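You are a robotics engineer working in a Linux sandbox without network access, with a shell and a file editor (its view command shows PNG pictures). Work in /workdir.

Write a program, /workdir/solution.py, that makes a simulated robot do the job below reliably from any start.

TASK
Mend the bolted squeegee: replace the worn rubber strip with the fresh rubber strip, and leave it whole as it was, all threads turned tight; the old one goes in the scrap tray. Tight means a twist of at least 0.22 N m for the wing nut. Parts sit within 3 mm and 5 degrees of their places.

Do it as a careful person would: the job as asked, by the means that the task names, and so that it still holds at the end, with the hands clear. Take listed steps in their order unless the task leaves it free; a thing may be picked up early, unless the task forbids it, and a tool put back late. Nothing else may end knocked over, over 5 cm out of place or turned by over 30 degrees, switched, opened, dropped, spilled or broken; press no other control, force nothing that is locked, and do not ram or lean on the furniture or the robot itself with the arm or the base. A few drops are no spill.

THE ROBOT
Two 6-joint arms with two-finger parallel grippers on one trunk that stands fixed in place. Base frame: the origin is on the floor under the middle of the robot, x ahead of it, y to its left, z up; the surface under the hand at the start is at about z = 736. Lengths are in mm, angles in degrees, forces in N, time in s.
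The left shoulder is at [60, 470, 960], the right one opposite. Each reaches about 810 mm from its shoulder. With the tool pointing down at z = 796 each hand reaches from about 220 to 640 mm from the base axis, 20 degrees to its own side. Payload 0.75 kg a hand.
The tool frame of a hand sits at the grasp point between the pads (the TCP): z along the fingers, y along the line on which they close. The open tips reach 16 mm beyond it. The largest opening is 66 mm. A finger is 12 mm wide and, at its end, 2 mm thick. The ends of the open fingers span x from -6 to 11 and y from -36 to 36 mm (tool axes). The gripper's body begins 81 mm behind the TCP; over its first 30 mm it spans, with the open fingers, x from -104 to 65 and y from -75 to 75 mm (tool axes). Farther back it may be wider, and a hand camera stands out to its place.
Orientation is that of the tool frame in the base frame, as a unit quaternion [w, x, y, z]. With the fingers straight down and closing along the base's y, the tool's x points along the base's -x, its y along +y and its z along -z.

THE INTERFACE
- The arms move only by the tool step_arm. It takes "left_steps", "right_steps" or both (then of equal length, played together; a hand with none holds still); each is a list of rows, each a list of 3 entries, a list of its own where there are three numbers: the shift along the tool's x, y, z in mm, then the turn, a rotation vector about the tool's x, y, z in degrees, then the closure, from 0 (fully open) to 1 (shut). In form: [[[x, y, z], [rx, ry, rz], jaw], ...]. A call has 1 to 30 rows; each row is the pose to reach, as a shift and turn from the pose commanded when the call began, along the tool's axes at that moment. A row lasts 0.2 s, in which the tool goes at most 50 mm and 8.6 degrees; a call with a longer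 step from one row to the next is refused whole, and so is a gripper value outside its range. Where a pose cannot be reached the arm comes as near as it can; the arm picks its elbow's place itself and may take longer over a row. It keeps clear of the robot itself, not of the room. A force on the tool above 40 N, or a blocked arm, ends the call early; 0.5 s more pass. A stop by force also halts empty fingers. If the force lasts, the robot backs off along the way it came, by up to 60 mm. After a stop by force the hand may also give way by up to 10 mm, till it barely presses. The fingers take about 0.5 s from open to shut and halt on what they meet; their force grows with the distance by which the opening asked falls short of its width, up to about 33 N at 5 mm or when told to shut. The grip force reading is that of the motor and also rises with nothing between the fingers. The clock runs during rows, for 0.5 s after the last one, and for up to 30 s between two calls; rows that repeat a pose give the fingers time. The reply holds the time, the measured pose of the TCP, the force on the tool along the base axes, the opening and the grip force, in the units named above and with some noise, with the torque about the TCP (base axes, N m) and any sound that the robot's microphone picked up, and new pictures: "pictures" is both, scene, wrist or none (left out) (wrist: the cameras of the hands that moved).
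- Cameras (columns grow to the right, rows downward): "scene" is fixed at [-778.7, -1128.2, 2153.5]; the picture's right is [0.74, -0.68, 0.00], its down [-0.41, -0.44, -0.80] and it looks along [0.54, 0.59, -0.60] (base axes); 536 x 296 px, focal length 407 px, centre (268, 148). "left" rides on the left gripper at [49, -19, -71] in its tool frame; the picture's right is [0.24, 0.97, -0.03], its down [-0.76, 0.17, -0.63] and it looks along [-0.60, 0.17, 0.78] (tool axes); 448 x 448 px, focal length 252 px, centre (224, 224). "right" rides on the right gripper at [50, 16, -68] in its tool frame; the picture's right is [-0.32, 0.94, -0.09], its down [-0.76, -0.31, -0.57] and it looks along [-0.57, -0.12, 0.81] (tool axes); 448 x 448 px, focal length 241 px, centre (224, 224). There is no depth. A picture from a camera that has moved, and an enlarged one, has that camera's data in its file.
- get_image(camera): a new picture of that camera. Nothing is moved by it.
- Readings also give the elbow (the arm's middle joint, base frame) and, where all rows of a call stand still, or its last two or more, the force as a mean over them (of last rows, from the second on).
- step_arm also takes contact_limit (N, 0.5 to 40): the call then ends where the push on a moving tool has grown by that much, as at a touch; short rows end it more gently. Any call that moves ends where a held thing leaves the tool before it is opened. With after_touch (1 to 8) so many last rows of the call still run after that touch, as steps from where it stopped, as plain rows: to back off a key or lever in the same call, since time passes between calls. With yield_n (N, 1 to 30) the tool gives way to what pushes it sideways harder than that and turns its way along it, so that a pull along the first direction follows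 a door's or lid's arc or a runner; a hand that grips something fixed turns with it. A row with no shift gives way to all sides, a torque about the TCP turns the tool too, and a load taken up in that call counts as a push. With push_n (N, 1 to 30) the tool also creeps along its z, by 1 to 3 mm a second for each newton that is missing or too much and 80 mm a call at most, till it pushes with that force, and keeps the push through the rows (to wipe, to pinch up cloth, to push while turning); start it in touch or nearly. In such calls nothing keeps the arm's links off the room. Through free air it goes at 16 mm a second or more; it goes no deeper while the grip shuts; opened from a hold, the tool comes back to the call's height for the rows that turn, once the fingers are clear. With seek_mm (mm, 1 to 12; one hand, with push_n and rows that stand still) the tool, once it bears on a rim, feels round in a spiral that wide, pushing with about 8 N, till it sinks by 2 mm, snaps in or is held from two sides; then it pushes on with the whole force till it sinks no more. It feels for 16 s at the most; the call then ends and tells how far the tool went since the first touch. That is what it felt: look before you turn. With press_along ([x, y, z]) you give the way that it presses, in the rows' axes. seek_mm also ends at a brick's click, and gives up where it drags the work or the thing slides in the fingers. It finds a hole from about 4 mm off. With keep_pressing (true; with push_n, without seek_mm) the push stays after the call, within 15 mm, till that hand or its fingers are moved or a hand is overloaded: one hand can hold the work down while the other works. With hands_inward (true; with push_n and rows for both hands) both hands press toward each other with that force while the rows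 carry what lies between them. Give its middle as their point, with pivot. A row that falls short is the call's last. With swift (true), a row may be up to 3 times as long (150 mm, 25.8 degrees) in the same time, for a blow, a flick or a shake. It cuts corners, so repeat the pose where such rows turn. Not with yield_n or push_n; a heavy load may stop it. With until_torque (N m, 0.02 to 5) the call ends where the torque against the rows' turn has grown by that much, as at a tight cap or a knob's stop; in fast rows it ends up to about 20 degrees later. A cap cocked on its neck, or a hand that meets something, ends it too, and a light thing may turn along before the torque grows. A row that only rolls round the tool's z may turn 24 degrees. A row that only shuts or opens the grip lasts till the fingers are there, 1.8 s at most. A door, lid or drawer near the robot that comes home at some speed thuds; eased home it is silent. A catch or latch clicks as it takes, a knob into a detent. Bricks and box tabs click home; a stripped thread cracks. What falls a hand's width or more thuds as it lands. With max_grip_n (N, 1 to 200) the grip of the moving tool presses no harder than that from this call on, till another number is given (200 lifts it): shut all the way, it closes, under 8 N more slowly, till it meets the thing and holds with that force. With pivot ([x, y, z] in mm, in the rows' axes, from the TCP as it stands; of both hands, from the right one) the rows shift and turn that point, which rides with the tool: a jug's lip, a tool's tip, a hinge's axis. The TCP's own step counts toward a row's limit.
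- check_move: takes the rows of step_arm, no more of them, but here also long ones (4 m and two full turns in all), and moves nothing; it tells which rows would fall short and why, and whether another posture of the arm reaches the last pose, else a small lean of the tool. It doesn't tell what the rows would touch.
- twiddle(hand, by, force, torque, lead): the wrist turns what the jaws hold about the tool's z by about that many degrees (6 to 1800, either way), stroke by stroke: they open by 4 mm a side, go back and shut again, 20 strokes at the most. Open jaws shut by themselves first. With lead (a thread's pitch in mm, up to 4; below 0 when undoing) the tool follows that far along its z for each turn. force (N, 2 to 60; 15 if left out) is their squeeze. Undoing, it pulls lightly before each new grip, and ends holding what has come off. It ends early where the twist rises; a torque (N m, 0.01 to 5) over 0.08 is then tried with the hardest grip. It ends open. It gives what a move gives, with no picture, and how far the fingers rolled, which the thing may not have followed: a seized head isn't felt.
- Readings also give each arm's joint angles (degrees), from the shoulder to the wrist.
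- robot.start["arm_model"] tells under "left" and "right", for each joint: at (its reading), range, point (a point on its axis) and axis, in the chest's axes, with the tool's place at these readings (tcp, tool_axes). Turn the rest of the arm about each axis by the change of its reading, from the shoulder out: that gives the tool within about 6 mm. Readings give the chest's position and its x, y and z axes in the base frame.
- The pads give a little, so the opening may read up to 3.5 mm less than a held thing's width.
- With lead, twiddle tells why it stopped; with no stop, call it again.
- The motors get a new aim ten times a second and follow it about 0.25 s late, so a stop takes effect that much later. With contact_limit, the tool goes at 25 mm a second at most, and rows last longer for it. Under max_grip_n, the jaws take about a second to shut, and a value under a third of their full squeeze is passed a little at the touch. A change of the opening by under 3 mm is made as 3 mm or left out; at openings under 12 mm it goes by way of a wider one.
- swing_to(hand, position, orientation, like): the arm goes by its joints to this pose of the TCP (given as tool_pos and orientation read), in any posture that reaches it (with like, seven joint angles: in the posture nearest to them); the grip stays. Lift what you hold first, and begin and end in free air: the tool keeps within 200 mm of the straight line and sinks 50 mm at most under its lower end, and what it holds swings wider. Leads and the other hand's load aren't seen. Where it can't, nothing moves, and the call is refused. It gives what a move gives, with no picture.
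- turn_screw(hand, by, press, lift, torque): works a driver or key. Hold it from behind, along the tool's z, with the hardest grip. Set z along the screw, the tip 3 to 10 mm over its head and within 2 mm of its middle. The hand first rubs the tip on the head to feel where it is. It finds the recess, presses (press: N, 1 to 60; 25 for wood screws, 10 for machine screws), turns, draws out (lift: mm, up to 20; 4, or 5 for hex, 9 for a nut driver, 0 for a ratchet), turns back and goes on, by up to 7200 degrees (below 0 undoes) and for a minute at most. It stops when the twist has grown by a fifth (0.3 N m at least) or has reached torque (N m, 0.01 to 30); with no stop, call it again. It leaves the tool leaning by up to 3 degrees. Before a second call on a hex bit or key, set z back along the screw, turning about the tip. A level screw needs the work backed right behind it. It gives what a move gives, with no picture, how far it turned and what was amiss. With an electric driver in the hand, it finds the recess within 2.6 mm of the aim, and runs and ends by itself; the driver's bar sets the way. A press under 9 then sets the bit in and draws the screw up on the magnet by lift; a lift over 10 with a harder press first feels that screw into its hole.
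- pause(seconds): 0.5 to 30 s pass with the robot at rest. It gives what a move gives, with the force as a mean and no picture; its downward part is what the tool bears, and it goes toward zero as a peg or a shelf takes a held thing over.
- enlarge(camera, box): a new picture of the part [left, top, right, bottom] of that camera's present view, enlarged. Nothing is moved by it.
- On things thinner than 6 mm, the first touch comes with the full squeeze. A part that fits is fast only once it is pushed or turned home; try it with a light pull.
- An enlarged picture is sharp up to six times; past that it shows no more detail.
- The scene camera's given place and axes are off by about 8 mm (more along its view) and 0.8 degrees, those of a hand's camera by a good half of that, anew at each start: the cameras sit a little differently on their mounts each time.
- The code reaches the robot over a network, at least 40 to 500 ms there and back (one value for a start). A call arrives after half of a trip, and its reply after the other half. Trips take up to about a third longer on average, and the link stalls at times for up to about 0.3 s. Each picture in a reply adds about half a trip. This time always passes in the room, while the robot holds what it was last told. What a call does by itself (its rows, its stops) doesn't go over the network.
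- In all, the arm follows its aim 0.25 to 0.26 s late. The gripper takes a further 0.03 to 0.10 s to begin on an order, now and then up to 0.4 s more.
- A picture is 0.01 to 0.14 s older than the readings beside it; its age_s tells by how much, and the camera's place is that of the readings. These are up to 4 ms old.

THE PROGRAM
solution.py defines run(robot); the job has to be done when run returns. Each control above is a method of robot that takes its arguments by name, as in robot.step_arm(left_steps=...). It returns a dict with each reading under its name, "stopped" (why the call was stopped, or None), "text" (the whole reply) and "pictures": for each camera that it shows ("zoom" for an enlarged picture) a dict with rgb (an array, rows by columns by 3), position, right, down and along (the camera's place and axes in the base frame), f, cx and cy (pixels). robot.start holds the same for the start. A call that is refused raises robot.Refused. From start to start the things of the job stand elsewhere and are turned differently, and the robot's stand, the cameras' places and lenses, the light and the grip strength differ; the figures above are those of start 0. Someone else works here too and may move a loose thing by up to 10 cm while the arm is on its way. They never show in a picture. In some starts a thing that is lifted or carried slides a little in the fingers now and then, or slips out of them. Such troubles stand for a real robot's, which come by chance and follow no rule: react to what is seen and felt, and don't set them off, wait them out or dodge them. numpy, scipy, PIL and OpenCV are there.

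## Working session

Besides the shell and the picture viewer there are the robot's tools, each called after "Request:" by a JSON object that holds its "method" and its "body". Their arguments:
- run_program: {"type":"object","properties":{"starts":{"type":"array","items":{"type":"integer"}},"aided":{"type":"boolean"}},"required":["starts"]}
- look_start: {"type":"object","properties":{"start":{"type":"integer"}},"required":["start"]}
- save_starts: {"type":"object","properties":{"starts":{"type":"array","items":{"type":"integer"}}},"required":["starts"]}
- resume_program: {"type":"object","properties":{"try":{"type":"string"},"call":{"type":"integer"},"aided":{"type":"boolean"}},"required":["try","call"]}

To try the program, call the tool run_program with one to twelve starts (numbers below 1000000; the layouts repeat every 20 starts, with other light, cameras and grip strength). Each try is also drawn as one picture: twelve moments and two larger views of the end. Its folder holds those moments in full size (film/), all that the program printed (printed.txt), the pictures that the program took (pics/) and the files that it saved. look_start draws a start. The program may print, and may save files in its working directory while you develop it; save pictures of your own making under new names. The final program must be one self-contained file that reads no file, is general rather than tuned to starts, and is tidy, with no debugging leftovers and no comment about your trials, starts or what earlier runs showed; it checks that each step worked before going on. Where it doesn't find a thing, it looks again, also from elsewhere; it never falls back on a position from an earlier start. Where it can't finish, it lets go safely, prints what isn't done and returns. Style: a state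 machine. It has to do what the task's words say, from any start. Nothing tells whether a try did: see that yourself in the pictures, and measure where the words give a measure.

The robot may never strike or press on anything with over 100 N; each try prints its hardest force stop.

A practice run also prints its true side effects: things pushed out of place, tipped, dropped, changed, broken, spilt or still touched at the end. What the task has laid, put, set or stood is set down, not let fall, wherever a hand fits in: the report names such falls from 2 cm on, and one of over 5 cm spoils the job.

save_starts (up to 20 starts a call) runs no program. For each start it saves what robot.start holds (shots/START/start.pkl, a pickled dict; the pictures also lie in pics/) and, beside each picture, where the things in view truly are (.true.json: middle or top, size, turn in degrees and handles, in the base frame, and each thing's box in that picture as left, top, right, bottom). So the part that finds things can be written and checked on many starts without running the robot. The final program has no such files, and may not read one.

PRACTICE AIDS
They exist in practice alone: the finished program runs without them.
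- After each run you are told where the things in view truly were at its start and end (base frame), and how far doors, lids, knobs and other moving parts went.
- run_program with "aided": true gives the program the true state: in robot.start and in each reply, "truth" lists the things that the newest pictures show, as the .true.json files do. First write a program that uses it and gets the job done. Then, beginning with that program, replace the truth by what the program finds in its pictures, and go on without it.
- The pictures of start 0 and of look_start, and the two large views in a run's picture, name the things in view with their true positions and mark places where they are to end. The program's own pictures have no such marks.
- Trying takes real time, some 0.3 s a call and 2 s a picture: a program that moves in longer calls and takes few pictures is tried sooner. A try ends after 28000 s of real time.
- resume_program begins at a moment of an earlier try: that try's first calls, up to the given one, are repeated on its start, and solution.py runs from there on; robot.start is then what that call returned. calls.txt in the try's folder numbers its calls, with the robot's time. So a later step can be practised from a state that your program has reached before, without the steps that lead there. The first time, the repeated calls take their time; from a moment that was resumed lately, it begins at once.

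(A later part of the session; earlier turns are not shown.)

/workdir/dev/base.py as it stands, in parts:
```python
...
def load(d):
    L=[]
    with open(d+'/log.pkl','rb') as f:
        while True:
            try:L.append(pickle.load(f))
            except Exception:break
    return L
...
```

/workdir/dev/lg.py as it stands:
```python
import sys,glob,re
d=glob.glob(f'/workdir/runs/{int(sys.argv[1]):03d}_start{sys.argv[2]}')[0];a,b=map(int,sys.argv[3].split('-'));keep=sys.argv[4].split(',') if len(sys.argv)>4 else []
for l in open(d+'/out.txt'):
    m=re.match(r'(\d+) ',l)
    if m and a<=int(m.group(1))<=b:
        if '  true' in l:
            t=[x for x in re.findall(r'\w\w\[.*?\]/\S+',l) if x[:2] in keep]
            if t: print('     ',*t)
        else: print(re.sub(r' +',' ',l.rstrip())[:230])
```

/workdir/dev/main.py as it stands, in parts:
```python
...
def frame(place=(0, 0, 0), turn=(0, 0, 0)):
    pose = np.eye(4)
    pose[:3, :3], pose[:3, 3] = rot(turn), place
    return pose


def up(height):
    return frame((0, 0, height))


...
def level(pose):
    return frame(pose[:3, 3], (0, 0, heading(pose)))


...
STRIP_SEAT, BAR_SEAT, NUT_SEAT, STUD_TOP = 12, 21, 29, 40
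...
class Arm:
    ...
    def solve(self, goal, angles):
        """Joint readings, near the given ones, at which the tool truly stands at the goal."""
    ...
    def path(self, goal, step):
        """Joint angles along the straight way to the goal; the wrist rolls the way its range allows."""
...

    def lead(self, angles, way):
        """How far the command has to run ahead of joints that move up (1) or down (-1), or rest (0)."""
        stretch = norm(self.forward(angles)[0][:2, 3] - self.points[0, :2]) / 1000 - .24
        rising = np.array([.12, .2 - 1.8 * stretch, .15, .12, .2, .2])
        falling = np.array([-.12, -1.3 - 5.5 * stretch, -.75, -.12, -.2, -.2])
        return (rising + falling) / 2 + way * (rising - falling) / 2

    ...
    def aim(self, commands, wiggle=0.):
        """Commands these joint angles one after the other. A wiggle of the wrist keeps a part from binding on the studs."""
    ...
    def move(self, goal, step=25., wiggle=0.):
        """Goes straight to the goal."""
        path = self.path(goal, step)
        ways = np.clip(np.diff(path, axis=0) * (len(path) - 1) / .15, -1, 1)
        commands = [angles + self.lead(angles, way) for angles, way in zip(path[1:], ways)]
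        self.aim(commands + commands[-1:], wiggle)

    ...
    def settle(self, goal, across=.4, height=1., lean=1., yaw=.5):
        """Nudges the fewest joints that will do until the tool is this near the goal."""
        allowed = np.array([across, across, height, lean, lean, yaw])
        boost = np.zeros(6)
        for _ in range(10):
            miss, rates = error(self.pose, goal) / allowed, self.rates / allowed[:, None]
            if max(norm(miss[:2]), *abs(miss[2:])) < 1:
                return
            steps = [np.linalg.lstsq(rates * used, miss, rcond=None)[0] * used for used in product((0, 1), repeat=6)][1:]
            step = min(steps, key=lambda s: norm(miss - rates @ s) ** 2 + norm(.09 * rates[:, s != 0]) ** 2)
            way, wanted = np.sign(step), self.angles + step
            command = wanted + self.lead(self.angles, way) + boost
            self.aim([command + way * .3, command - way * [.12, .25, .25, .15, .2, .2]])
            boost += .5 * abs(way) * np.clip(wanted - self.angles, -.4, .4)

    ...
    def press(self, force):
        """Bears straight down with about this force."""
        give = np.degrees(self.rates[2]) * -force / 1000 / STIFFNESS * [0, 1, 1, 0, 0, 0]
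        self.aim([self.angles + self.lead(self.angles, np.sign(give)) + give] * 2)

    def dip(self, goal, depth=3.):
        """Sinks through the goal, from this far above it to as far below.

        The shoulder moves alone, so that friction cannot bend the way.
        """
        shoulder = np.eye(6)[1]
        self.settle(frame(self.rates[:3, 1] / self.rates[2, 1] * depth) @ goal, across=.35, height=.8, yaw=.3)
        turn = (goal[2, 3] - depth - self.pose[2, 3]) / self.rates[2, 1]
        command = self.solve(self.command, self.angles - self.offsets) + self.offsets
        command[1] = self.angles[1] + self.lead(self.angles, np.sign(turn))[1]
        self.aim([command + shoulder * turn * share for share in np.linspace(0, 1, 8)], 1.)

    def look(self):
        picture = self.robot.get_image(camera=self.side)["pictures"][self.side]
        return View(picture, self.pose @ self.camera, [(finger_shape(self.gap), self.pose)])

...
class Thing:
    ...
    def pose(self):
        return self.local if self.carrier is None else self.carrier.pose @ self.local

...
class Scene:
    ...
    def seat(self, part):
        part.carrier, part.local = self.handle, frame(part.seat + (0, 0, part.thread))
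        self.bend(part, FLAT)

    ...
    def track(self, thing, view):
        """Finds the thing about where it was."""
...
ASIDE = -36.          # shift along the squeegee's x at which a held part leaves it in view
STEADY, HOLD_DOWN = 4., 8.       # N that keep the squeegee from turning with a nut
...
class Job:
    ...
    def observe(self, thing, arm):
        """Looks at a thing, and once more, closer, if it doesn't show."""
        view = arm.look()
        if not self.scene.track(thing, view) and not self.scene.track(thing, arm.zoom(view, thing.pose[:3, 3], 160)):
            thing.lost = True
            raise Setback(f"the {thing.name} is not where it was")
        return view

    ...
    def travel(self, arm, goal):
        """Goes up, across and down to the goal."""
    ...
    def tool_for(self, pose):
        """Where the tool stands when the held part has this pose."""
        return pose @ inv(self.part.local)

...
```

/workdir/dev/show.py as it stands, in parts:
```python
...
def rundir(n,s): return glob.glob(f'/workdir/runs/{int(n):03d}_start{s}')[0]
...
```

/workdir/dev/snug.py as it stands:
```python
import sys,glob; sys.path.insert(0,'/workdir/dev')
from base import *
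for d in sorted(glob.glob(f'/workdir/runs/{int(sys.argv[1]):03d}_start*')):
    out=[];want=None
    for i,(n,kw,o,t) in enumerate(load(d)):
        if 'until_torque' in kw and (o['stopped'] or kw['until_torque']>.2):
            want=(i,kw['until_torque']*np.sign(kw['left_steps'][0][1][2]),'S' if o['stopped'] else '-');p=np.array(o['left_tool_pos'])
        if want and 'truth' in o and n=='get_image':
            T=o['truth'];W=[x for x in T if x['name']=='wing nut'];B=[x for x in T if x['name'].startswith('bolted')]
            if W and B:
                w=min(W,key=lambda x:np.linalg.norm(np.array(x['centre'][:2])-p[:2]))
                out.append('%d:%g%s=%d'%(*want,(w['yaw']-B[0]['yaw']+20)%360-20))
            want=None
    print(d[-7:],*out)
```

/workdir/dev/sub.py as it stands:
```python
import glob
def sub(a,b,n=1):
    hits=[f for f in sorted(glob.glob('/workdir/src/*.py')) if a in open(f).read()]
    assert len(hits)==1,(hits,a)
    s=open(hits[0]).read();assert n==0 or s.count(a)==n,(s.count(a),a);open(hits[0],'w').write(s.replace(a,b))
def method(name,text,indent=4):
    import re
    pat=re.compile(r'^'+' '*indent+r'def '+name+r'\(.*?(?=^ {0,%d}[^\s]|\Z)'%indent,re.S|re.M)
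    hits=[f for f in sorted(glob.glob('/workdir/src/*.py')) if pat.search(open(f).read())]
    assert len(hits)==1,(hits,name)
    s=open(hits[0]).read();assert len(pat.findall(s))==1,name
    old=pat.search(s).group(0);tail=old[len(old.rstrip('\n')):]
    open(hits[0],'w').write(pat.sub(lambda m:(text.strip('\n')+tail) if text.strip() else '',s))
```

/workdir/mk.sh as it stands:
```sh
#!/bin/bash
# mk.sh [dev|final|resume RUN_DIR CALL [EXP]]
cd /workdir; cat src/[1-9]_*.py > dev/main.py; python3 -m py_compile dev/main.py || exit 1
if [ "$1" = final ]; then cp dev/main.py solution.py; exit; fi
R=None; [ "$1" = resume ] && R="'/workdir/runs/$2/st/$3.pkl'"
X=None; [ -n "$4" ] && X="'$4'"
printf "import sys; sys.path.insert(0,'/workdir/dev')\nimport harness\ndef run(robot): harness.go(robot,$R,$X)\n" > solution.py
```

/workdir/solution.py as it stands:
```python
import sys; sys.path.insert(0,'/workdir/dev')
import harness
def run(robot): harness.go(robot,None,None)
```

```bash
cd /workdir; cat > dev/js.py <<'EOF'
import sys; sys.path.insert(0,'/workdir/dev')
from show import *
L=load(rundir(sys.argv[1],sys.argv[2]));a,b=map(int,sys.argv[3].split('-'))
for i in range(a,b+1):
    n,kw,o,t=L[i]
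    if 't' in o and n=='step_arm': print(i,o['left_tool_pos'],o['left_joint angles'],np.round(kw['left_steps'][-1][:2],1).tolist())
EOF
python3 dev/js.py 44 31 705-726; grep -h "settle" runs/044_*/out.txt | awk '{print $4}' | sort -n | uniq -c
```

```text
705 [367.9, 80.4, 805.4] [50.7, 38.6, 0.0, 82.0, 2.8, 58.1, -20.1] [[1.6, -1.1, 12.8], [0.5, 0.7, 0.1]]
706 [369.5, 80.8, 805.2] [50.7, 38.6, 0.0, 82.0, 2.3, 57.9, -20.1] [[-1.7, 0.4, -7.3], [-0.4, -1.0, 0.1]]
707 [369.2, 80.3, 805.1] [50.7, 38.6, 0.0, 82.0, 2.5, 57.8, -20.1] [[-0.2, -0.1, 0.1], [0.1, -0.0, 0.0]]
708 [368.3, 81.5, 805.2] [50.7, 38.6, 0.0, 82.0, 2.5, 58.2, -20.1] [[0.2, 0.0, 0.1], [0.0, 0.0, -0.1]]
709 [369.0, 80.7, 805.1] [50.7, 38.6, 0.0, 82.0, 2.5, 57.9, -20.1] [[-0.4, 0.2, -0.1], [-0.0, -0.2, -0.0]]
710 [368.2, 79.9, 805.1] [50.7, 38.6, 0.0, 82.0, 2.9, 57.9, -20.2] [[-0.0, -0.1, 0.1], [-0.1, 0.0, 0.0]]
711 [369.2, 81.1, 805.2] [50.7, 38.6, 0.0, 82.0, 2.4, 58.0, -20.2] [[0.0, 0.4, 0.0], [-0.0, 0.0, 0.2]]
712 [368.2, 80.3, 805.2] [50.7, 38.6, 0.0, 82.0, 2.8, 58.0, -20.3] [[0.2, -0.2, -0.2], [0.1, 0.1, -0.0]]
713 [367.8, 81.5, 805.0] [50.7, 38.6, 0.0, 82.0, 2.6, 58.3, -20.3] [[0.0, -0.0, 0.1], [-0.0, 0.0, 0.0]]
714 [369.1, 80.3, 805.2] [50.7, 38.6, 0.0, 82.0, 2.5, 57.8, -19.9] [[-0.2, 0.2, 0.2], [-0.0, -0.1, -0.0]]
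716 [369.3, 80.3, 804.8] [50.7, 38.6, 0.0, 82.1, 2.5, 57.6, -20.0] [[-1.6, 0.2, -1.2], [-0.1, -0.4, -0.1]]
717 [369.9, 79.4, 804.7] [50.7, 38.6, 0.0, 82.2, 2.6, 57.3, -20.1] [[0.1, -0.1, 0.4], [-0.1, -0.0, 0.1]]
718 [368.1, 81.0, 804.5] [50.7, 38.6, 0.0, 82.2, 2.7, 58.0, -20.1] [[0.3, 0.2, 0.1], [0.1, 0.1, -0.1]]
719 [369.5, 80.5, 804.6] [50.7, 38.6, 0.0, 82.2, 2.4, 57.6, -20.1] [[-0.7, -0.1, 0.2], [-0.1, -0.2, 0.0]]
720 [370.0, 79.5, 804.7] [50.7, 38.6, 0.0, 82.2, 2.5, 57.3, -20.1] [[-0.3, 0.3, -0.1], [-0.1, -0.1, 0.1]]
721 [368.5, 80.1, 804.5] [50.7, 38.6, 0.0, 82.2, 2.7, 57.7, -20.3] [[0.3, -0.2, -0.1], [0.1, 0.0, 0.0]]
722 [370.6, 79.0, 804.7] [50.7, 38.6, 0.0, 82.2, 2.5, 57.1, -19.9] [[-0.4, 0.0, 0.2], [-0.1, -0.1, -0.1]]
723 [369.1, 80.4, 804.6] [50.7, 38.6, 0.0, 82.2, 2.6, 57.6, -20.2] [[0.6, -0.2, -0.2], [0.1, 0.1, 0.1]]
724 [370.2, 78.9, 804.5] [50.7, 38.6, 0.0, 82.2, 2.6, 57.1, -20.2] [[-0.1, 0.1, 0.1], [-0.0, -0.1, -0.1]]
725 [369.0, 80.0, 804.7] [50.7, 38.6, 0.0, 82.2, 2.7, 57.6, -20.2] [[0.4, -0.3, 0.1], [0.1, 0.2, -0.0]]
726 [368.9, 80.1, 802.2] [50.8, 38.9, 0.0, 81.9, 2.5, 57.8, -19.8] [[6.0, -1.3, 16.5], [0.6, 1.8, -0.1]]
    229 1
     69 2
     45 3
     19 4
     13 5
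     11 6
     10 7
      1 8
      1 9
     14 10
```

```bash
cd /workdir; cat > dev/p1.py <<'EOF'
import sys; sys.path.insert(0,'/workdir/dev')
from sub import *
sub("key=lambda s: norm(miss - rates @ s) ** 2 +","key=lambda s: (norm(miss - rates @ s) / .6) ** 4 +")
sub("""        command = self.solve(self.command, self.angles - self.offsets) + self.offsets
        command[1]""","""        command = self.commanded()
        command[1]""")
sub("""    def lead(self, angles, way):""","""    def commanded(self):
        return self.solve(self.command, self.angles - self.offsets) + self.offsets

    def lead(self, angles, way):""")
sub("""    def look(self):""",'''    def stir(self):
        """Leads the tool round a small spiral, by the wrist alone."""
        command, turns = self.commanded(), np.linspace(0, 6 * np.pi, 19)
        self.aim([command + (.3 + a / 50) * np.array([0, 0, 0, np.cos(a), np.sin(a), 0]) for a in turns] + [command], 1.2)

    def look(self):''')
EOF
python3 dev/p1.py; ls runs/044_start31/st | sort -n | tr '\n' ' '; cat > dev/e5.py <<'EOF'
from main import *
def go(j,R):
    scene,arm,part=j.scene,j.left,j.part
    top=STUD_TOP*scene.scale
    def goal(h,x=0,y=0,t=0): return j.tool_for(level(scene.handle.pose)@frame((x,part.seat[1]+y,h),(0,0,t)))
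    def hh(): return round(part.pose[2,3]-scene.handle.pose[2,3]-top,1), (inv(scene.handle.pose)@part.pose)[:2,3].round(1)
    j.travel(arm,goal(top+18,ASIDE));j.observe(part,arm);j.observe(scene.handle,arm)
    for off in ((0,1.5,0),(0,-1.5,0),(1.5,0,0),(-1.5,0,0),(0,2.2,0),(1,1,1)):
        arm.move(goal(top+10),8)
        arm.settle(goal(top+5),across=.6,yaw=.4);scene.track(scene.handle,j.observe(part,arm))
        arm.dip(goal(top,*off));a=hh();arm.press(STEADY);b=hh();arm.stir();c=hh()
        print('RES',off,a,b,c)
        arm.move(up(top+8+scene.handle.pose[2,3]-part.pose[2,3])@arm.pose,1,1.5)
EOF
grep -n "STATE fit_on clamp" runs/044_start31/out.txt | head -1
```

```text
2.pkl 26.pkl 47.pkl 195.pkl 206.pkl 345.pkl 356.pkl 530.pkl 541.pkl 553.pkl 564.pkl 594.pkl 614.pkl 623.pkl 639.pkl 660.pkl 674.pkl 687.pkl 741.pkl 744.pkl 780.pkl 783.pkl 819.pkl 822.pkl 849.pkl 863.pkl 876.pkl 913.pkl 1008.pkl 1018.pkl 1033.pkl 1064.pkl 1159.pkl 1170.pkl 1185.pkl 1216.pkl 1312.pkl 1322.pkl 831:687 === STATE fit_on clamp bar
```

```bash
cd /workdir; ./mk.sh resume 044_start31 687 e5; cat solution.py
```

```text
import sys; sys.path.insert(0,'/workdir/dev')
import harness
def run(robot): harness.go(robot,'/workdir/runs/044_start31/st/687.pkl','e5')
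```

Request:
{"method": "resume_program", "body": {"try": "044_start31", "call": 687, "aided": true}}

```text
start 31: the program ran to its end; ended at 1189 s after 118 calls; force stops 0; side effects: sq bar is still touched; picture: runs/045_start31/film.png
truly, at the start (base frame, mm): bolted squeegee middle [408.0, 100.0, 765.0], turned -69.0 degrees; fresh rubber strip middle [421.0, 407.0, 767.0], turned -92.0 degrees; clamp bar middle [381.0, 90.0, 770.0], turned -69.0 degrees; wing nut middle [357.0, 151.0, 783.0], turned -69.0 degrees; wing nut middle [381.0, 90.0, 784.0], turned -157.0 degrees; wing nut middle [405.0, 28.0, 783.0], turned -69.0 degrees; worn rubber strip middle [370.0, 85.0, 762.0], turned -69.0 degrees; scrap top [505.0, -180.0, 750.0], turned -86.0 degrees; scrap tray middle [505.0, -180.0, 761.0], turned -86.0 degrees; squeegee parts board middle [521.0, 404.0, 756.0], turned -92.0 degrees
truly, at the end (base frame, mm): bolted squeegee middle [381.0, 112.0, 765.0], turned -68.0 degrees; fresh rubber strip middle [345.0, 97.0, 762.0], turned -68.0 degrees; clamp bar middle [356.0, 102.0, 795.0], turned -66.0 degrees; wing nut middle [591.0, 479.0, 766.0], turned 88.0 degrees; wing nut middle [589.0, 401.0, 766.0], turned 88.0 degrees; wing nut middle [584.0, 324.0, 766.0], turned -93.0 degrees; worn rubber strip middle [505.0, -184.0, 754.0], turned 95.0 degrees; scrap top [512.0, -178.0, 750.0], turned -86.0 degrees; scrap tray middle [512.0, -178.0, 761.0], turned -86.0 degrees; squeegee parts board middle [521.0, 404.0, 756.0], turned -92.0 degrees; leaflet middle [797.0, 127.0, 879.0], turned -93.0 degrees
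805 l move [360.1 100.7 806.5] err [ 1.  -0.8 -0.5 -0.1 -0.1
```

```bash
cd /workdir; grep -E "RES|settle|dip|SEE squeegee" runs/045_start31/out.txt | sed 's/  */ /g' | cut -c1-200
```

```text
692 SEE squeegee 0.79 [370.2 91.9 742.5] h 20.5 d [-0.1 1.1 0.8 -0.3 0.1 0.3] 
695 l settle 2 [-0.3 -0.3 -0.8 0.1 -0.1 0. ]
696 SEE squeegee 0.92 [370.2 90.2 742.5] h 20.6 d [-0.1 -1.6 0. 0. -0. 0.1] 
702 l settle 6 [-0.2 0.3 0.4 0.5 0.1 -0.3]
703 dip [ 1.1 -0.4 3.3 -0.1 -0.4 -0.4]
RES (0, 1.5, 0) (np.float64(-3.3), array([-1. , 2.4])) (np.float64(-8.9), array([-2.3, 6.3])) (np.float64(-11.9), array([-2.6, 7.9]))
710 l settle 2 [-0.4 -0.1 -0.3 -0.3 -0.1 -0.1]
711 SEE squeegee 0.92 [366.8 94.4 742.2] h 21.1 d [-3.4 4.2 -0.3 0.2 0. 0.5] 
721 l settle 10 [-0.1 -0.3 -0.3 0.1 -0. 0.1]
722 dip [-1. 0.9 -1. -0. -0. -0.2]
RES (0, -1.5, 0) (np.float64(1.0), array([ 0.6, -2.6])) (np.float64(0.9), array([ 0.7, -2.6])) (np.float64(0.9), array([ 0.6, -2.1]))
727 l settle 1 [-0. 0.6 0.1 0.3 0.3 -0.1]
728 SEE squeegee 0.92 [366.2 95.1 742.4] h 21.2 d [-0.6 0.6 0.1 0.1 -0. 0.1] 
738 l settle 10 [-0.3 -0.1 -0.1 -0.4 0.6 -0. ]
739 dip [ 0.1 0.7 -0.8 -0.5 0.3 -0.2]
RES (1.5, 0, 0) (np.float64(0.8), array([ 1.3, -0.4])) (np.float64(0.8), array([ 1.3, -0.4])) (np.float64(0.7), array([1.2, 0.2]))
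745 l settle 2 [-0.2 -0.2 -0. -0.3 -0.2 0.1]
746 SEE squeegee 0.92 [366.2 95.3 742.3] h 21.2 d [ 0. 0.3 -0.1 0.1 -0. -0. ] 
752 l settle 6 [-0.2 0.1 0.4 0.6 -0.3 0. ]
753 dip [ 1.3 -2.2 4.6 -0.3 -1.1 -0.1]
RES (-1.5, 0, 0) (np.float64(-4.5), array([-2.2, 2.7])) (np.float64(-9.4), array([-3.7, 5.3])) (np.float64(-12.7), array([-4.3, 7.7]))
768 l settle 10 [ 0. -0.3 0.7 0.1 -0.2 0. ]
769 SEE squeegee 0.92 [361.2 98.9 742.2] h 21.7 d [-5. 3.5 -0. 0.2 0. 0.5] 
776 l settle 7 [ 0. -0.1 -0.3 0.4 -0.5 0.2]
777 dip [ 0.8 -1. 3.8 -0.1 -1.1 -0.5]
RES (0, 2.2, 0) (np.float64(-3.8), array([-0.7, 3.7])) (np.float64(-7.6), array([-1.7, 5.6])) (np.float64(-12.9), array([-3.3, 8.7]))
792 l settle 10 [ 0.3 -0.4 0.4 -0.4 -0.6 0.1]
793 SEE squeegee 0.91 [357.7 103.3 742.2] h 22.6 d [-3.5 4.4 -0. 0.2 0. 1. ] 
801 l settle 8 [-0.2 -0.2 -0.3 0. -0. -0. ]
802 dip [-0.2 -0.5 -0.9 -0.3 -0.2 -0.2]
RES (1, 1, 1) (np.float64(0.9), array([1.4, 1.6])) (np.float64(0.9), array([1.4, 1.6])) (np.float64(0.9), array([1.3, 1.9]))
```

```bash
cd /workdir; cat > dev/p1.py <<'EOF'
import sys; sys.path.insert(0,'/workdir/dev')
from sub import *
method('stir','')
method('commanded','')
sub("command = self.commanded()","command = self.solve(self.command, self.angles - self.offsets) + self.offsets")
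EOF
python3 dev/p1.py; ./mk.sh dev; rm -rf runs/037_* runs/045_*; df -h /workdir | tail -1; du -sh runs
```

```text
/dev/vda        252G  3.1G   79G   4% /
1.7G	runs
```

Request:
{"method": "run_program", "body": {"starts": [35,37,38,40,48,56,59,41,42,44,46,47], "aided": true}}

```text
start 35: the program ran to its end; ended at 2033 s after 1277 calls; force stops 0; side effects: none; picture: runs/046_start35/film.png
truly, at the start (base frame, mm): bolted squeegee middle [388.0, 157.0, 768.0], turned -82.0 degrees; fresh rubber strip middle [336.0, 448.0, 770.0], turned -86.0 degrees; clamp bar middle [360.0, 153.0, 773.0], turned -82.0 degrees; wing nut middle [351.0, 219.0, 788.0], turned 71.0 degrees; wing nut middle [360.0, 153.0, 788.0], turned -75.0 degrees; wing nut middle [369.0, 88.0, 787.0], turned 87.0 degrees; worn rubber strip middle [349.0, 152.0, 765.0], turned -82.0 degrees; scrap top [519.0, -139.0, 753.0], turned -83.0 degrees; scrap tray middle [519.0, -139.0, 764.0], turned -83.0 degrees; squeegee parts board middle [435.0, 455.0, 759.0], turned -86.0 degrees; leaflet middle [739.0, 237.0, 882.0], turned -82.0 degrees
truly, at the end (base frame, mm): bolted squeegee middle [360.0, 183.0, 768.0], turned -83.0 degrees; fresh rubber strip middle [321.0, 179.0, 765.0], turned -83.0 degrees; clamp bar middle [332.0, 180.0, 773.0], turned -82.0 degrees; wing nut middle [323.0, 245.0, 787.0], turned 19.0 degrees; wing nut middle [332.0, 179.0, 787.0], turned 28.0 degrees; wing nut middle [341.0, 113.0, 787.0], turned 17.0 degrees; worn rubber strip middle [518.0, -136.0, 758.0], turned 97.0 degrees; scrap top [518.0, -138.0, 753.0], turned -83.0 degrees; squeegee parts board middle [435.0, 455.0, 759.0], turned -86.0 degrees; scrap tray middle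 [518.0, -138.0, 764.0], turned -83.0 degrees
673 pick: ped in row 7 (left hand): the held t; 732 fit_on: clamp bar does not go onto the studs; Done: the fresh strip is clamped, the wing nuts are tight an

start 37: the program ran to its end; ended at 1784 s after 1121 calls; force stops 0; side effects: none; picture: runs/046_start37/film.png
truly, at the start (base frame, mm): bolted squeegee middle [346.0, 103.0, 762.0], turned -72.0 degrees; fresh rubber strip middle [303.0, 391.0, 764.0], turned -89.0 degrees; clamp bar middle [316.0, 93.0, 767.0], turned -72.0 degrees; wing nut middle [294.0, 162.0, 783.0], turned 39.0 degrees; wing nut middle [317.0, 93.0, 783.0], turned 92.0 degrees; wing nut middle [339.0, 24.0, 784.0], turned -136.0 degrees; worn rubber strip middle [305.0, 89.0, 758.0], turned -72.0 degrees; scrap top [392.0, -184.0, 745.0], turned -109.0 degrees; scrap tray middle [392.0, -184.0, 756.0], turned -109.0 degrees; squeegee parts board middle [412.0, 392.0, 752.0], turned -89.0 degrees; leaflet middle [710.0, 140.0, 874.0], turned -92.0 degrees
truly, at the end (base frame, mm): bolted squeegee middle [330.0, 140.0, 762.0], turned -65.0 degrees; fresh rubber strip middle [291.0, 121.0, 758.0], turned -65.0 degrees; clamp bar middle [302.0, 127.0, 767.0], turned -65.0 degrees; wing nut middle [271.0, 192.0, 782.0], turned -21.0 degrees; wing nut middle [302.0, 127.0, 782.0], turned -6.0 degrees; wing nut middle [333.0, 61.0, 782.0], turned 158.0 degrees; worn rubber strip middle [395.0, -181.0, 750.0], turned 72.0 degrees; scrap top [393.0, -182.0, 745.0], turned -109.0 degrees; squeegee parts board middle [412.0, 392.0, 752.0], turned -89.0 degrees; scrap tray middle [393.0, -182.0, 756.0], turned -109.0 degrees
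Done: the fresh strip is clamped, the wing nuts are tight an

start 38: the program ran to its end; ended at 1743 s after 1248 calls; force stops 0; side effects: none; picture: runs/046_start38/film.png
truly, at the start (base frame, mm): bolted squeegee middle [442.0, 110.0, 764.0], turned -115.0 degrees; fresh rubber strip middle [384.0, 415.0, 766.0], turned -88.0 degrees; clamp bar middle [414.0, 123.0, 769.0], turned -115.0 degrees; wing nut middle [444.0, 186.0, 783.0], turned -115.0 degrees; wing nut middle [414.0, 123.0, 783.0], turned -115.0 degrees; wing nut middle [384.0, 59.0, 784.0], turned 108.0 degrees; worn rubber strip middle [403.0, 128.0, 760.0], turned -115.0 degrees; scrap top [469.0, -168.0, 748.0], turned -94.0 degrees; squeegee parts board middle [490.0, 419.0, 754.0], turned -88.0 degrees; scrap tray middle [469.0, -168.0, 759.0], turned -94.0 degrees
truly, at the end (base frame, mm): bolted squeegee middle [416.0, 134.0, 764.0], turned -108.0 degrees; fresh rubber strip middle [375.0, 146.0, 760.0], turned -108.0 degrees; clamp bar middle [386.0, 143.0, 769.0], turned -108.0 degrees; wing nut middle [409.0, 210.0, 783.0], turned -46.0 degrees; wing nut middle [387.0, 143.0, 783.0], turned -30.0 degrees; wing nut middle [365.0, 76.0, 783.0], turned 129.0 degrees; worn rubber strip middle [468.0, -167.0, 752.0], turned 85.0 degrees; squeegee parts board middle [490.0, 419.0, 754.0], turned -88.0 degrees; scrap tray middle [474.0, -167.0, 759.0], turned -95.0 degrees
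Done: the fresh strip is clamped, the wing nuts are tight an

start 40: the program ran to its end; ended at 1696 s after 1218 calls; force stops 0; side effects: none; picture: runs/046_start40/film.png
truly, at the start (base frame, mm): bolted squeegee middle [403.0, 166.0, 756.0], turned -98.0 degrees; fresh rubber strip middle [338.0, 451.0, 758.0], turned -96.0 degrees; clamp bar middle [373.0, 170.0, 761.0], turned -97.0 degrees; wing nut middle [373.0, 170.0, 777.0], turned -23.0 degrees; wing nut middle [364.0, 100.0, 777.0], turned -13.0 degrees; worn rubber strip middle [361.0, 172.0, 753.0], turned -97.0 degrees; scrap top [362.0, -98.0, 740.0], turned -108.0 degrees; scrap tray middle [362.0, -98.0, 750.0], turned -108.0 degrees; squeegee parts board middle [445.0, 440.0, 746.0], turned -96.0 degrees; leaflet middle [701.0, 69.0, 869.0], turned -96.0 degrees
truly, at the end (base frame, mm): bolted squeegee middle [358.0, 189.0, 756.0], turned -91.0 degrees; fresh rubber strip middle [315.0, 190.0, 753.0], turned -91.0 degrees; clamp bar middle [328.0, 189.0, 761.0], turned -91.0 degrees; wing nut middle [329.0, 261.0, 776.0], turned 37.0 degrees; wing nut middle [327.0, 189.0, 776.0], turned 54.0 degrees; wing nut middle [326.0, 118.0, 776.0], turned -138.0 degrees; worn rubber strip middle [359.0, -98.0, 744.0], turned 72.0 degrees; scrap top [360.0, -96.0, 740.0], turned -108.0 degrees; squeegee parts board middle [445.0, 440.0, 746.0], turned -96.0 degrees; scrap tray middle [360.0, -96.0, 750.0], turned -108.0 degrees
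Done: the fresh strip is clamped, the wing nuts are tight an

start 48: the program ran to its end; ended at 1503 s after 865 calls; force stops 0; side effects: none; picture: runs/046_start48/film.png
truly, at the start (base frame, mm): bolted squeegee middle [407.0, 35.0, 755.0], turned -123.0 degrees; fresh rubber strip middle [396.0, 347.0, 757.0], turned -95.0 degrees; clamp bar middle [383.0, 50.0, 760.0], turned -123.0 degrees; wing nut middle [419.0, 106.0, 775.0], turned -159.0 degrees; wing nut middle [383.0, 50.0, 774.0], turned 129.0 degrees; wing nut middle [347.0, -5.0, 775.0], turned 134.0 degrees; worn rubber strip middle [374.0, 56.0, 752.0], turned -123.0 degrees; scrap top [437.0, -241.0, 740.0], turned -112.0 degrees; scrap tray middle [437.0, -241.0, 751.0], turned -112.0 degrees; squeegee parts board middle [495.0, 339.0, 746.0], turned -95.0 degrees
truly, at the end (base frame, mm): bolted squeegee middle [401.0, 40.0, 755.0], turned -123.0 degrees; fresh rubber strip middle [396.0, 347.0, 757.0], turned -95.0 degrees; clamp bar middle [467.0, 342.0, 758.0], turned -95.0 degrees; wing nut middle [569.0, 409.0, 757.0], turned 85.0 degrees; wing nut middle [560.0, 334.0, 757.0], turned -96.0 degrees; wing nut middle [554.0, 258.0, 757.0], turned -96.0 degrees; worn rubber strip middle [435.0, -228.0, 769.0], turned -22.0 degrees; scrap top [437.0, -241.0, 740.0], turned -112.0 degrees; squeegee parts board middle [495.0, 339.0, 746.0], turned -95.0 degrees; scrap tray middle [437.0, -241.0, 751.0], turned -112.0 degrees
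563 scrap: ped in row 1 (right hand): the held ; Not done: the wing nut is not fast in its place.

start 56: the program ran to its end; ended at 1885 s after 1183 calls; force stops 0; side effects: none; picture: runs/046_start56/film.png
truly, at the start (base frame, mm): bolted squeegee middle [346.0, 265.0, 767.0], turned -66.0 degrees; fresh rubber strip middle [322.0, 541.0, 770.0], turned -85.0 degrees; clamp bar middle [317.0, 252.0, 773.0], turned -65.0 degrees; wing nut middle [286.0, 320.0, 788.0], turned -66.0 degrees; wing nut middle [317.0, 252.0, 789.0], turned -109.0 degrees; wing nut middle [348.0, 184.0, 789.0], turned 130.0 degrees; worn rubber strip middle [305.0, 247.0, 764.0], turned -65.0 degrees; scrap top [445.0, -63.0, 750.0], turned -68.0 degrees; scrap tray middle [445.0, -63.0, 760.0], turned -68.0 degrees; squeegee parts board middle [434.0, 551.0, 757.0], turned -85.0 degrees
truly, at the end (base frame, mm): bolted squeegee middle [348.0, 280.0, 767.0], turned -80.0 degrees; fresh rubber strip middle [303.0, 272.0, 764.0], turned -80.0 degrees; clamp bar middle [316.0, 274.0, 773.0], turned -80.0 degrees; wing nut middle [303.0, 348.0, 788.0], turned -56.0 degrees; wing nut middle [316.0, 274.0, 788.0], turned -61.0 degrees; wing nut middle [329.0, 200.0, 788.0], turned -70.0 degrees; worn rubber strip middle [445.0, -62.0, 755.0], turned 112.0 degrees; scrap top [445.0, -63.0, 750.0], turned -68.0 degrees; squeegee parts board middle [434.0, 551.0, 757.0], turned -85.0 degrees
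Done: the fresh strip is clamped, the wing nuts are tight an

start 59: the program ran to its end; ended at 1923 s after 1253 calls; force stops 0; side effects: none; picture: runs/046_start59/film.png
truly, at the start (base frame, mm): bolted squeegee middle [400.0, 274.0, 762.0], turned -117.0 degrees; fresh rubber strip middle [345.0, 548.0, 764.0], turned -99.0 degrees; clamp bar middle [371.0, 288.0, 767.0], turned -117.0 degrees; wing nut middle [405.0, 355.0, 784.0], turned 30.0 degrees; wing nut middle [371.0, 288.0, 783.0], turned -117.0 degrees; wing nut middle [338.0, 222.0, 783.0], turned -117.0 degrees; worn rubber strip middle [360.0, 294.0, 758.0], turned -117.0 degrees; scrap top [463.0, -79.0, 745.0], turned -108.0 degrees; scrap tray middle [463.0, -79.0, 755.0], turned -108.0 degrees; squeegee parts board middle [456.0, 531.0, 751.0], turned -99.0 degrees; leaflet middle [766.0, 273.0, 873.0], turned -85.0 degrees
truly, at the end (base frame, mm): bolted squeegee middle [379.0, 290.0, 762.0], turned -122.0 degrees; fresh rubber strip middle [341.0, 313.0, 758.0], turned -122.0 degrees; clamp bar middle [352.0, 306.0, 767.0], turned -122.0 degrees; wing nut middle [391.0, 371.0, 783.0], turned -38.0 degrees; wing nut middle [352.0, 307.0, 783.0], turned 132.0 degrees; wing nut middle [312.0, 244.0, 783.0], turned 120.0 degrees; worn rubber strip middle [465.0, -73.0, 749.0], turned 72.0 degrees; scrap top [467.0, -80.0, 745.0], turned -108.0 degrees; squeegee parts board middle [456.0, 531.0, 751.0], turned -99.0 degrees; scrap tray middle [467.0, -80.0, 755.0], turned -108.0 degrees
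798 pick: ped in row 6 (left hand): the held t; Done: the fresh strip is clamped, the wing nuts are tight an

start 41: the program ran to its end; ended at 2058 s after 1381 calls; force stops 0; side effects: none; picture: runs/046_start41/film.png
truly, at the start (base frame, mm): bolted squeegee middle [430.0, 34.0, 751.0], turned -126.0 degrees; fresh rubber strip middle [395.0, 336.0, 753.0], turned -94.0 degrees; clamp bar middle [405.0, 53.0, 756.0], turned -126.0 degrees; wing nut middle [448.0, 112.0, 772.0], turned 67.0 degrees; wing nut middle [405.0, 53.0, 772.0], turned -126.0 degrees; wing nut middle [361.0, -7.0, 772.0], turned -7.0 degrees; worn rubber strip middle [394.0, 60.0, 747.0], turned -126.0 degrees; scrap top [469.0, -267.0, 734.0], turned -84.0 degrees; scrap tray middle [469.0, -267.0, 745.0], turned -84.0 degrees; squeegee parts board middle [505.0, 328.0, 741.0], turned -94.0 degrees; leaflet middle [781.0, 76.0, 863.0], turned -93.0 degrees
truly, at the end (base frame, mm): bolted squeegee middle [395.0, 74.0, 751.0], turned -134.0 degrees; fresh rubber strip middle [362.0, 105.0, 747.0], turned -134.0 degrees; clamp bar middle [371.0, 96.0, 756.0], turned -134.0 degrees; wing nut middle [423.0, 149.0, 771.0], turned 165.0 degrees; wing nut middle [372.0, 96.0, 771.0], turned -170.0 degrees; wing nut middle [321.0, 43.0, 771.0], turned -51.0 degrees; worn rubber strip middle [469.0, -268.0, 739.0], turned 96.0 degrees; scrap top [470.0, -266.0, 734.0], turned -84.0 degrees; squeegee parts board middle [505.0, 328.0, 741.0], turned -94.0 degrees; scrap tray middle [470.0, -266.0, 745.0], turned -84.0 degrees
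979 pick: wing nut is not where it was; 1208 fit_on: wing nut does not go onto the studs; Done: the fresh strip is clamped, the wing nuts are tight an

start 42: the program ran to its end; ended at 2319 s after 1278 calls; force stops 0; side effects: none; picture: runs/046_start42/film.png
truly, at the start (base frame, mm): bolted squeegee middle [437.0, 70.0, 758.0], turned -97.0 degrees; fresh rubber strip middle [394.0, 345.0, 760.0], turned -94.0 degrees; clamp bar middle [406.0, 74.0, 763.0], turned -97.0 degrees; wing nut middle [416.0, 144.0, 778.0], turned 90.0 degrees; wing nut middle [407.0, 74.0, 778.0], turned 153.0 degrees; wing nut middle [398.0, 4.0, 778.0], turned 94.0 degrees; worn rubber strip middle [394.0, 76.0, 754.0], turned -97.0 degrees; scrap top [429.0, -253.0, 741.0], turned -100.0 degrees; squeegee parts board middle [500.0, 338.0, 747.0], turned -94.0 degrees; scrap tray middle [429.0, -253.0, 752.0], turned -100.0 degrees
truly, at the end (base frame, mm): bolted squeegee middle [377.0, 107.0, 758.0], turned -117.0 degrees; fresh rubber strip middle [339.0, 127.0, 754.0], turned -117.0 degrees; clamp bar middle [350.0, 122.0, 763.0], turned -117.0 degrees; wing nut middle [382.0, 184.0, 777.0], turned 145.0 degrees; wing nut middle [350.0, 121.0, 777.0], turned -40.0 degrees; wing nut middle [318.0, 58.0, 777.0], turned -49.0 degrees; worn rubber strip middle [426.0, -253.0, 746.0], turned 80.0 degrees; scrap top [428.0, -253.0, 741.0], turned -100.0 degrees; scrap tray middle [428.0, -253.0, 752.0], turned -100.0 degrees; squeegee parts board middle [500.0, 338.0, 747.0], turned -94.0 degrees
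Done: the fresh strip is clamped, the wing nuts are tight an

start 44: the program ran to its end; ended at 1802 s after 1245 calls; force stops 0; side effects: none; picture: runs/046_start44/film.png
truly, at the start (base frame, mm): bolted squeegee middle [380.0, 146.0, 760.0], turned -84.0 degrees; fresh rubber strip middle [417.0, 387.0, 762.0], turned -93.0 degrees; clamp bar middle [352.0, 143.0, 764.0], turned -84.0 degrees; wing nut middle [345.0, 209.0, 778.0], turned -84.0 degrees; wing nut middle [352.0, 143.0, 778.0], turned 74.0 degrees; wing nut middle [359.0, 77.0, 778.0], turned -84.0 degrees; worn rubber strip middle [341.0, 142.0, 756.0], turned -84.0 degrees; scrap top [459.0, -194.0, 744.0], turned -106.0 degrees; squeegee parts board middle [516.0, 381.0, 750.0], turned -93.0 degrees; scrap tray middle [459.0, -194.0, 755.0], turned -106.0 degrees
truly, at the end (base frame, mm): bolted squeegee middle [360.0, 152.0, 760.0], turned -104.0 degrees; fresh rubber strip middle [322.0, 162.0, 756.0], turned -105.0 degrees; clamp bar middle [333.0, 159.0, 764.0], turned -104.0 degrees; wing nut middle [349.0, 223.0, 778.0], turned -157.0 degrees; wing nut middle [333.0, 159.0, 778.0], turned -150.0 degrees; wing nut middle [316.0, 95.0, 778.0], turned 13.0 degrees; worn rubber strip middle [454.0, -201.0, 749.0], turned 75.0 degrees; scrap top [460.0, -193.0, 744.0], turned -106.0 degrees; squeegee parts board middle [516.0, 381.0, 750.0], turned -93.0 degrees; scrap tray middle [460.0, -193.0, 755.0], turned -106.0 degrees
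1111 fit_on: wing nut binds on the studs; Done: the fresh strip is clamped, the wing nuts are tight an

start 46: the program ran to its end; ended at 1904 s after 1152 calls; force stops 0; side effects: none; picture: runs/046_start46/film.png
truly, at the start (base frame, mm): bolted squeegee middle [410.0, 94.0, 750.0], turned -143.0 degrees; fresh rubber strip middle [405.0, 332.0, 752.0], turned -93.0 degrees; clamp bar middle [394.0, 116.0, 755.0], turned -143.0 degrees; wing nut middle [446.0, 155.0, 770.0], turned 104.0 degrees; wing nut middle [394.0, 116.0, 769.0], turned -64.0 degrees; wing nut middle [342.0, 77.0, 768.0], turned -143.0 degrees; worn rubber strip middle [387.0, 125.0, 747.0], turned -143.0 degrees; scrap top [443.0, -276.0, 735.0], turned -105.0 degrees; scrap tray middle [443.0, -276.0, 746.0], turned -105.0 degrees; squeegee parts board middle [502.0, 327.0, 741.0], turned -93.0 degrees
truly, at the end (base frame, mm): bolted squeegee middle [397.0, 106.0, 750.0], turned -153.0 degrees; fresh rubber strip middle [380.0, 142.0, 747.0], turned -153.0 degrees; clamp bar middle [385.0, 131.0, 755.0], turned -154.0 degrees; wing nut middle [443.0, 160.0, 768.0], turned 128.0 degrees; wing nut middle [385.0, 131.0, 768.0], turned -62.0 degrees; wing nut middle [327.0, 102.0, 768.0], turned -67.0 degrees; worn rubber strip middle [442.0, -277.0, 739.0], turned -104.0 degrees; scrap top [449.0, -276.0, 735.0], turned -105.0 degrees; scrap tray middle [449.0, -276.0, 746.0], turned -105.0 degrees; squeegee parts board middle [502.0, 327.0, 741.0], turned -93.0 degrees
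828 pick: wing nut is not where it was; Done: the fresh strip is clamped, the wing nuts are tight an

start 47: the program ran to its end; ended at 2169 s after 1349 calls; force stops 0; side effects: none; picture: runs/046_start47/film.png
truly, at the start (base frame, mm): bolted squeegee middle [350.0, 106.0, 766.0], turned -101.0 degrees; fresh rubber strip middle [365.0, 429.0, 768.0], turned -92.0 degrees; clamp bar middle [319.0, 112.0, 772.0], turned -101.0 degrees; wing nut middle [332.0, 184.0, 787.0], turned -101.0 degrees; wing nut middle [319.0, 112.0, 788.0], turned 38.0 degrees; wing nut middle [306.0, 40.0, 787.0], turned -101.0 degrees; worn rubber strip middle [307.0, 114.0, 763.0], turned -101.0 degrees; scrap top [507.0, -186.0, 749.0], turned -90.0 degrees; scrap tray middle [507.0, -186.0, 760.0], turned -90.0 degrees; squeegee parts board middle [474.0, 426.0, 756.0], turned -92.0 degrees
truly, at the end (base frame, mm): bolted squeegee middle [349.0, 136.0, 766.0], turned -100.0 degrees; fresh rubber strip middle [305.0, 144.0, 763.0], turned -101.0 degrees; clamp bar middle [317.0, 142.0, 772.0], turned -100.0 degrees; wing nut middle [331.0, 214.0, 787.0], turned 149.0 degrees; wing nut middle [318.0, 142.0, 787.0], turned -172.0 degrees; wing nut middle [305.0, 70.0, 787.0], turned 129.0 degrees; worn rubber strip middle [502.0, -180.0, 754.0], turned 90.0 degrees; squeegee parts board middle [474.0, 426.0, 756.0], turned -92.0 degrees; scrap tray middle [508.0, -185.0, 760.0], turned -90.0 degrees
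450 unscrew: wing nut is not where it was; Done: the fresh strip is clamped, the wing nuts are tight an
```

```bash
cd /workdir; python3 dev/lg.py 46 35 668-690 cl,fr | cut -c1-190; echo ----; python3 dev/lg.py 46 59 794-812 wi | cut -c1-190; echo ---; python3 dev/lg.py 46 48 555-575 wo | cut -c1-220
```

```text
670 l settle 4 [-0.5 -0.2 -0.2 -0.2 -0.4 -0.1]
671 l grip 0 22.4
673 !!! SETBACK pick stopped in row 7 (left hand): the held thing left the tool; the commanded pose is now the measured one
673 === STATE recover clamp bar
674 r grip 54 52.2
675 r move [ 300. -423.1 997.5] err [-0.2 -2.2 2.5 0.4 -0.9 -0.5] q5 11
676 l grip 54 54.0
677 l move [412.5 447.7 847.5] err [-0.2 0.4 -0.8 -0.1 0.1 0. ] q5 -82
678 l move [411.5 452.2 987.5] err [ 0.5 0.4 2. 0. -0.2 0.2] q5 3
      fr[349, 154, 765]/-83/0 cl[408, 451, 771]/-85/0
679 SEE clamp bar 0.95 [410.8 452. 763.2] h 4.1 d [-0.6 -0.2 5.2 -0.1 -0.1 4.1]
679 SEE clamp bar 0.95 [410.8 452. 763.6] h 4.1 d [-0. 0. 0.4 0. 0. 0. ]
679 === STATE pick clamp bar
680 l move [411.1 447.5 812.3] err [ 2.3 -0.4 1.7 -0.1 -0.3 0. ] q5 -82
      fr[349, 154, 765]/-83/0 cl[408, 451, 771]/-85/0
681 SEE clamp bar 0.96 [411.5 452.6 765.4] h 4.5 d [ 0.7 0.6 1.8 -0. 0. 0.3]
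682 l move [411.8 448.2 804.1] err [ 0. 0.4 1. -0. -0.2 0.3] q5 -82
683 l move [411.8 448.2 784.1] err [ 1.2 0.2 0.5 0. -0.4 0. ] q5 -82
      fr[349, 154, 765]/-83/0 cl[408, 451, 771]/-85/0
684 SEE clamp bar 0.97 [411.3 452.5 765.3] h 4.4 d [-0.2 -0.1 -0.1 0.1 0. -0.1]
686 l settle 2 [-0.2 0.5 0.4 0.1 -0.1 0. ]
687 l grip 0 22.4
688 l move [411.8 447.5 808.6] err [ 0.4 -0.5 1.4 -0. -0. -0. ] q5 -82
      fr[349, 154, 765]/-83/0 cl[407, 451, 795]/-86/0
689 SEE clamp bar 0.96 [411.1 452.9 788.7] h 4.3 d [ 0.2 -0.1 -0.2 -0.1 0.9 -0.1] loc [ 4.9 0. 18.5]
689 === STATE fit_on clamp bar
690 l move [411.5 448. 847.5] err [ 1.4 -0.2 1.1 -0. 0. 0. ] q5 -82
----
795 l settle 5 [-0.4 0.4 0.3 0.2 0.3 0.1]
796 l grip 0 25.2
798 !!! SETBACK pick stopped in row 6 (left hand): the held thing left the tool; the commanded pose is now the measured one
798 === STATE recover clamp bar
799 r grip 59 58.0
800 r move [ 300. -423. 986.3] err [-1.5 -0.8 3.5 -0. -0.6 0. ] q5 10
801 l grip 59 58.8
802 l move [427.6 552.2 836.3] err [-0.1 -0.3 -0.6 -0.1 0.1 -0.1] q5 72
803 l move [426.6 548.2 976.3] err [-0.5 -0.4 2. 0. -0.3 0. ] q5 -9
      wi[542, 606, 764]/-99/0 wi[530, 520, 764]/82/0 wi[518, 436, 764]/81/0
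804 SEE clamp bar 0.37 FAIL [242.2 610.4 746.6] h 7.0 d [ 1. 3. -0.2 -4.6 -0.8 -3. ]
805 l move [426.6 548.2 976.3] err [ 0.1 0.3 0.8 -0.4 0. 0.2] q5 41
      wi[542, 606, 764]/-99/0 wi[530, 520, 764]/82/0 wi[518, 436, 764]/81/0
806 SEE clamp bar 0.96 [427.1 548.2 753.5] h 173.4 d [0.5 0. 6.7 0.2 0.2 3.4]
806 SEE clamp bar 0.96 [427.1 548.3 753.8] h 173.4 d [ 0. 0. 0.2 -0.1 0. 0. ]
806 === STATE pick clamp bar
807 l move [427.6 552.7 802.8] err [ 0.9 0. 0.4 0.1 -0.1 0.2] q5 72
      wi[542, 606, 764]/-99/0 wi[530, 520, 764]/82/0 wi[518, 436, 764]/81/0
808 SEE clamp bar 0.97 [427.6 547.2 755.1] h 173.3 d [ 0.5 -1.1 1.3 -0. 0. -0.1]
809 l move [428.2 551.6 794.1] err [-0.2 -0.8 0.5 0. 0.1 0.1] q5 72
810 l move [428.2 551.6 774.1] err [ 0.9 0.1 1. 0.1 -0.2 0.1] q5 72
      wi[542, 606, 764]/-99/0 wi[530, 520, 764]/82/0 wi[518, 436, 764]/81/0
811 SEE clamp bar 0.97 [427.8 547.2 755.9] h 173.3 d [ 0.1 -0. 0.8 -0. 0. -0. ]
812 l settle 1 [0.2 0.1 0.4 0.2 0.1 0.2]
---
555 r move [381.1 -27.9 921.4] err [-0. 0. -0.4 0.3 0.2 -0.3] q5 -64
556 r grip 0 45.2
557 l grip 66 66.0
558 l move [352.3 120.5 911.4] err [ 1. 0.6 -1.9 -0. 0.2 -0.1] q5 -65
559 l move [300. 423.1 982.1] err [-2.2 0.4 0.3 -0. 0.2 -0.1] q5 15
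559 === STATE scrap worn strip
560 r move [ 440.2 -246.8 867.4] err [ 0.3 0.9 0.2 0. -0.1 -0.1] q5 52
      wo[434, -228, 768]/-22/0
561 SEE scrap tray 0.93 [ 439.2 -246.6 737.6] h 158.1 d [-1. 0.1 0.2 0.8 0.4 0.1]
561 SEE worn strip 0.03 FAIL [ 419.6 -251.8 861.3] h -112.3 d [-0.4 -0.4 0.1 -0.1 0. -0.5] loc [ 5.1 -10.9 6.1]
561 SEE worn strip 0.07 FAIL [ 418.9 -253.3 861.5] h -115.7 d [-1.1 -1.9 0.3 -0.4 0.8 -3.9] loc [ 5.1 -10.9 6.1]
563 !!! SETBACK scrap stopped in row 1 (right hand): the held thing left the tool; the commanded pose is now the measured one
563 === STATE recover worn strip
564 r grip 54 54.0
565 r move [ 300. -422.9 982.1] err [-0.5 0.5 -0.8 0. -0.1 -0.2] q5 11
566 l grip 66 66.0
567 l move [302.1 422.2 981.9] err [-1.2 0.4 1.9 -0.1 -0.1 0. ] q5 15
568 r move [ 430.9 -256. 972.1] err [-2.2 -0.1 0.5 0.1 -0. 0.3] q5 26
      wo[435, -228, 769]/-22/0
569 SEE worn strip 0.17 FAIL [ 465.9 -296.7 740.9] h 138.5 d [-0.1 -0.6 -1.8 1.4 1. -1.5]
570 r move [ 430.9 -256. 972.1] err [ 0.4 1.2 -0.2 0.2 -0.1 0.1] q5 77
      wo[435, -228, 769]/-22/0
571 SEE worn strip no guess
572 r move [ 430.9 -496. 972.1] err [-1.1 -0.3 1.3 0. -0.1 -0.1] q5 -3
      wo[435, -228, 769]/-22/0
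573 SEE worn strip 0.44 FAIL [ 382.9 -780.8 749.4] h -97.9 d [ 0.8 -5.4 6.8 8.3 2.4 2.4]
574 r move [ 430.9 -496. 972.1] err [-0. 0.7 0.8 0.1 -0.1 -0. ] q5 46
      wo[435, -228, 769]/-22/0
575 SEE worn strip 0.33 FAIL [ 428.2 -777.8 749.1] h -97.8 d [-1.1 -6.4 6.5 3.4 3.1 2.3]
```

```bash
cd /workdir; python3 dev/snug.py 46 | cut -c1-200 | head -50; grep -h "settle" runs/046_*/out.txt | awk '{print $4}' | sort -n | uniq -c | tr '\n' ';'; tail -qn1 runs/046_*/out.txt | tr '\n' ' '
```

```text
start35 925:0.06S=145 935:0.32S=110 1096:0.06S=126 1106:0.32S=101 1257:0.06S=117 1268:0.32S=100
start37 770:0.06S=63 783:0.32S=58 928:0.06S=56 939:0.32S=43 1102:0.06S=232 1112:0.32S=223
start38 208:-0.06S=6 219:-0.96-=54 391:-0.06S=3 401:-0.96-=49 898:0.06S=80 910:0.32S=77 1070:0.06S=90 1086:0.32S=63 1229:0.06S=260 1239:0.32S=237
start40 871:0.06S=164 881:0.32S=144 1031:0.06S=152 1041:0.32S=128 1198:0.06S=316 1209:0.32S=313
start41 396:-0.06S=3 411:-0.96-=48 956:0.06S=-15 969:0.32S=324 1146:0.06S=331 1156:0.32S=299 1358:0.06S=102 1372:0.32S=83
start42 905:0.06S=121 917:0.32-=78 930:0.32S=77 1089:0.06S=280 1099:0.32S=262 1259:0.06S=92 1269:0.32S=68
start44 894:0.06S=-7 904:0.32S=315 1043:0.06S=315 1053:0.32S=308 1223:0.06S=139 1236:0.32S=117
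start46 57:-0.06S=5 67:-0.96-=53 808:0.06S=119 818:0.32S=91 978:0.06S=300 988:0.32S=281 1131:0.06S=101 1143:0.32S=86
start47 61:-0.06S=7 76:-0.96-=53 263:-0.06S=6 273:-0.96-=51 1002:0.06S=320 1012:0.32S=288 1165:0.06S=258 1176:0.32S=249 1328:0.06S=249 1340:0.32S=229
start48
start56 835:0.06S=36 845:0.32S=18 986:0.06S=38 999:0.32S=24 1164:0.06S=19 1174:0.32S=10
start59 60:-0.06S=7 70:-0.96-=52 218:-0.06S=258 229:-0.96-=304 305:-0.06S=267 315:-0.96-=314 377:-0.06S=3 388:-0.96-=48 400:-0.06S=153 410:-0.96-=199 469:-0.06S=271 488:-0.96-=316 509:-0.06S=140 519:-
    411 1;    139 2;     73 3;     45 4;     24 5;      8 6;     11 7;      3 8;      5 9;     21 10;END cpu 74.467113893 END cpu 60.239425313 END cpu 77.083267808 END cpu 65.63966520000001 END cpu 81.020317455 END cpu 117.011968317 END cpu 105.10566293400001 END cpu 104.35067815400001 END cpu 122.67081488100001 END cpu 107.285279347 END cpu 63.513320609 END cpu 72.983751639 
```

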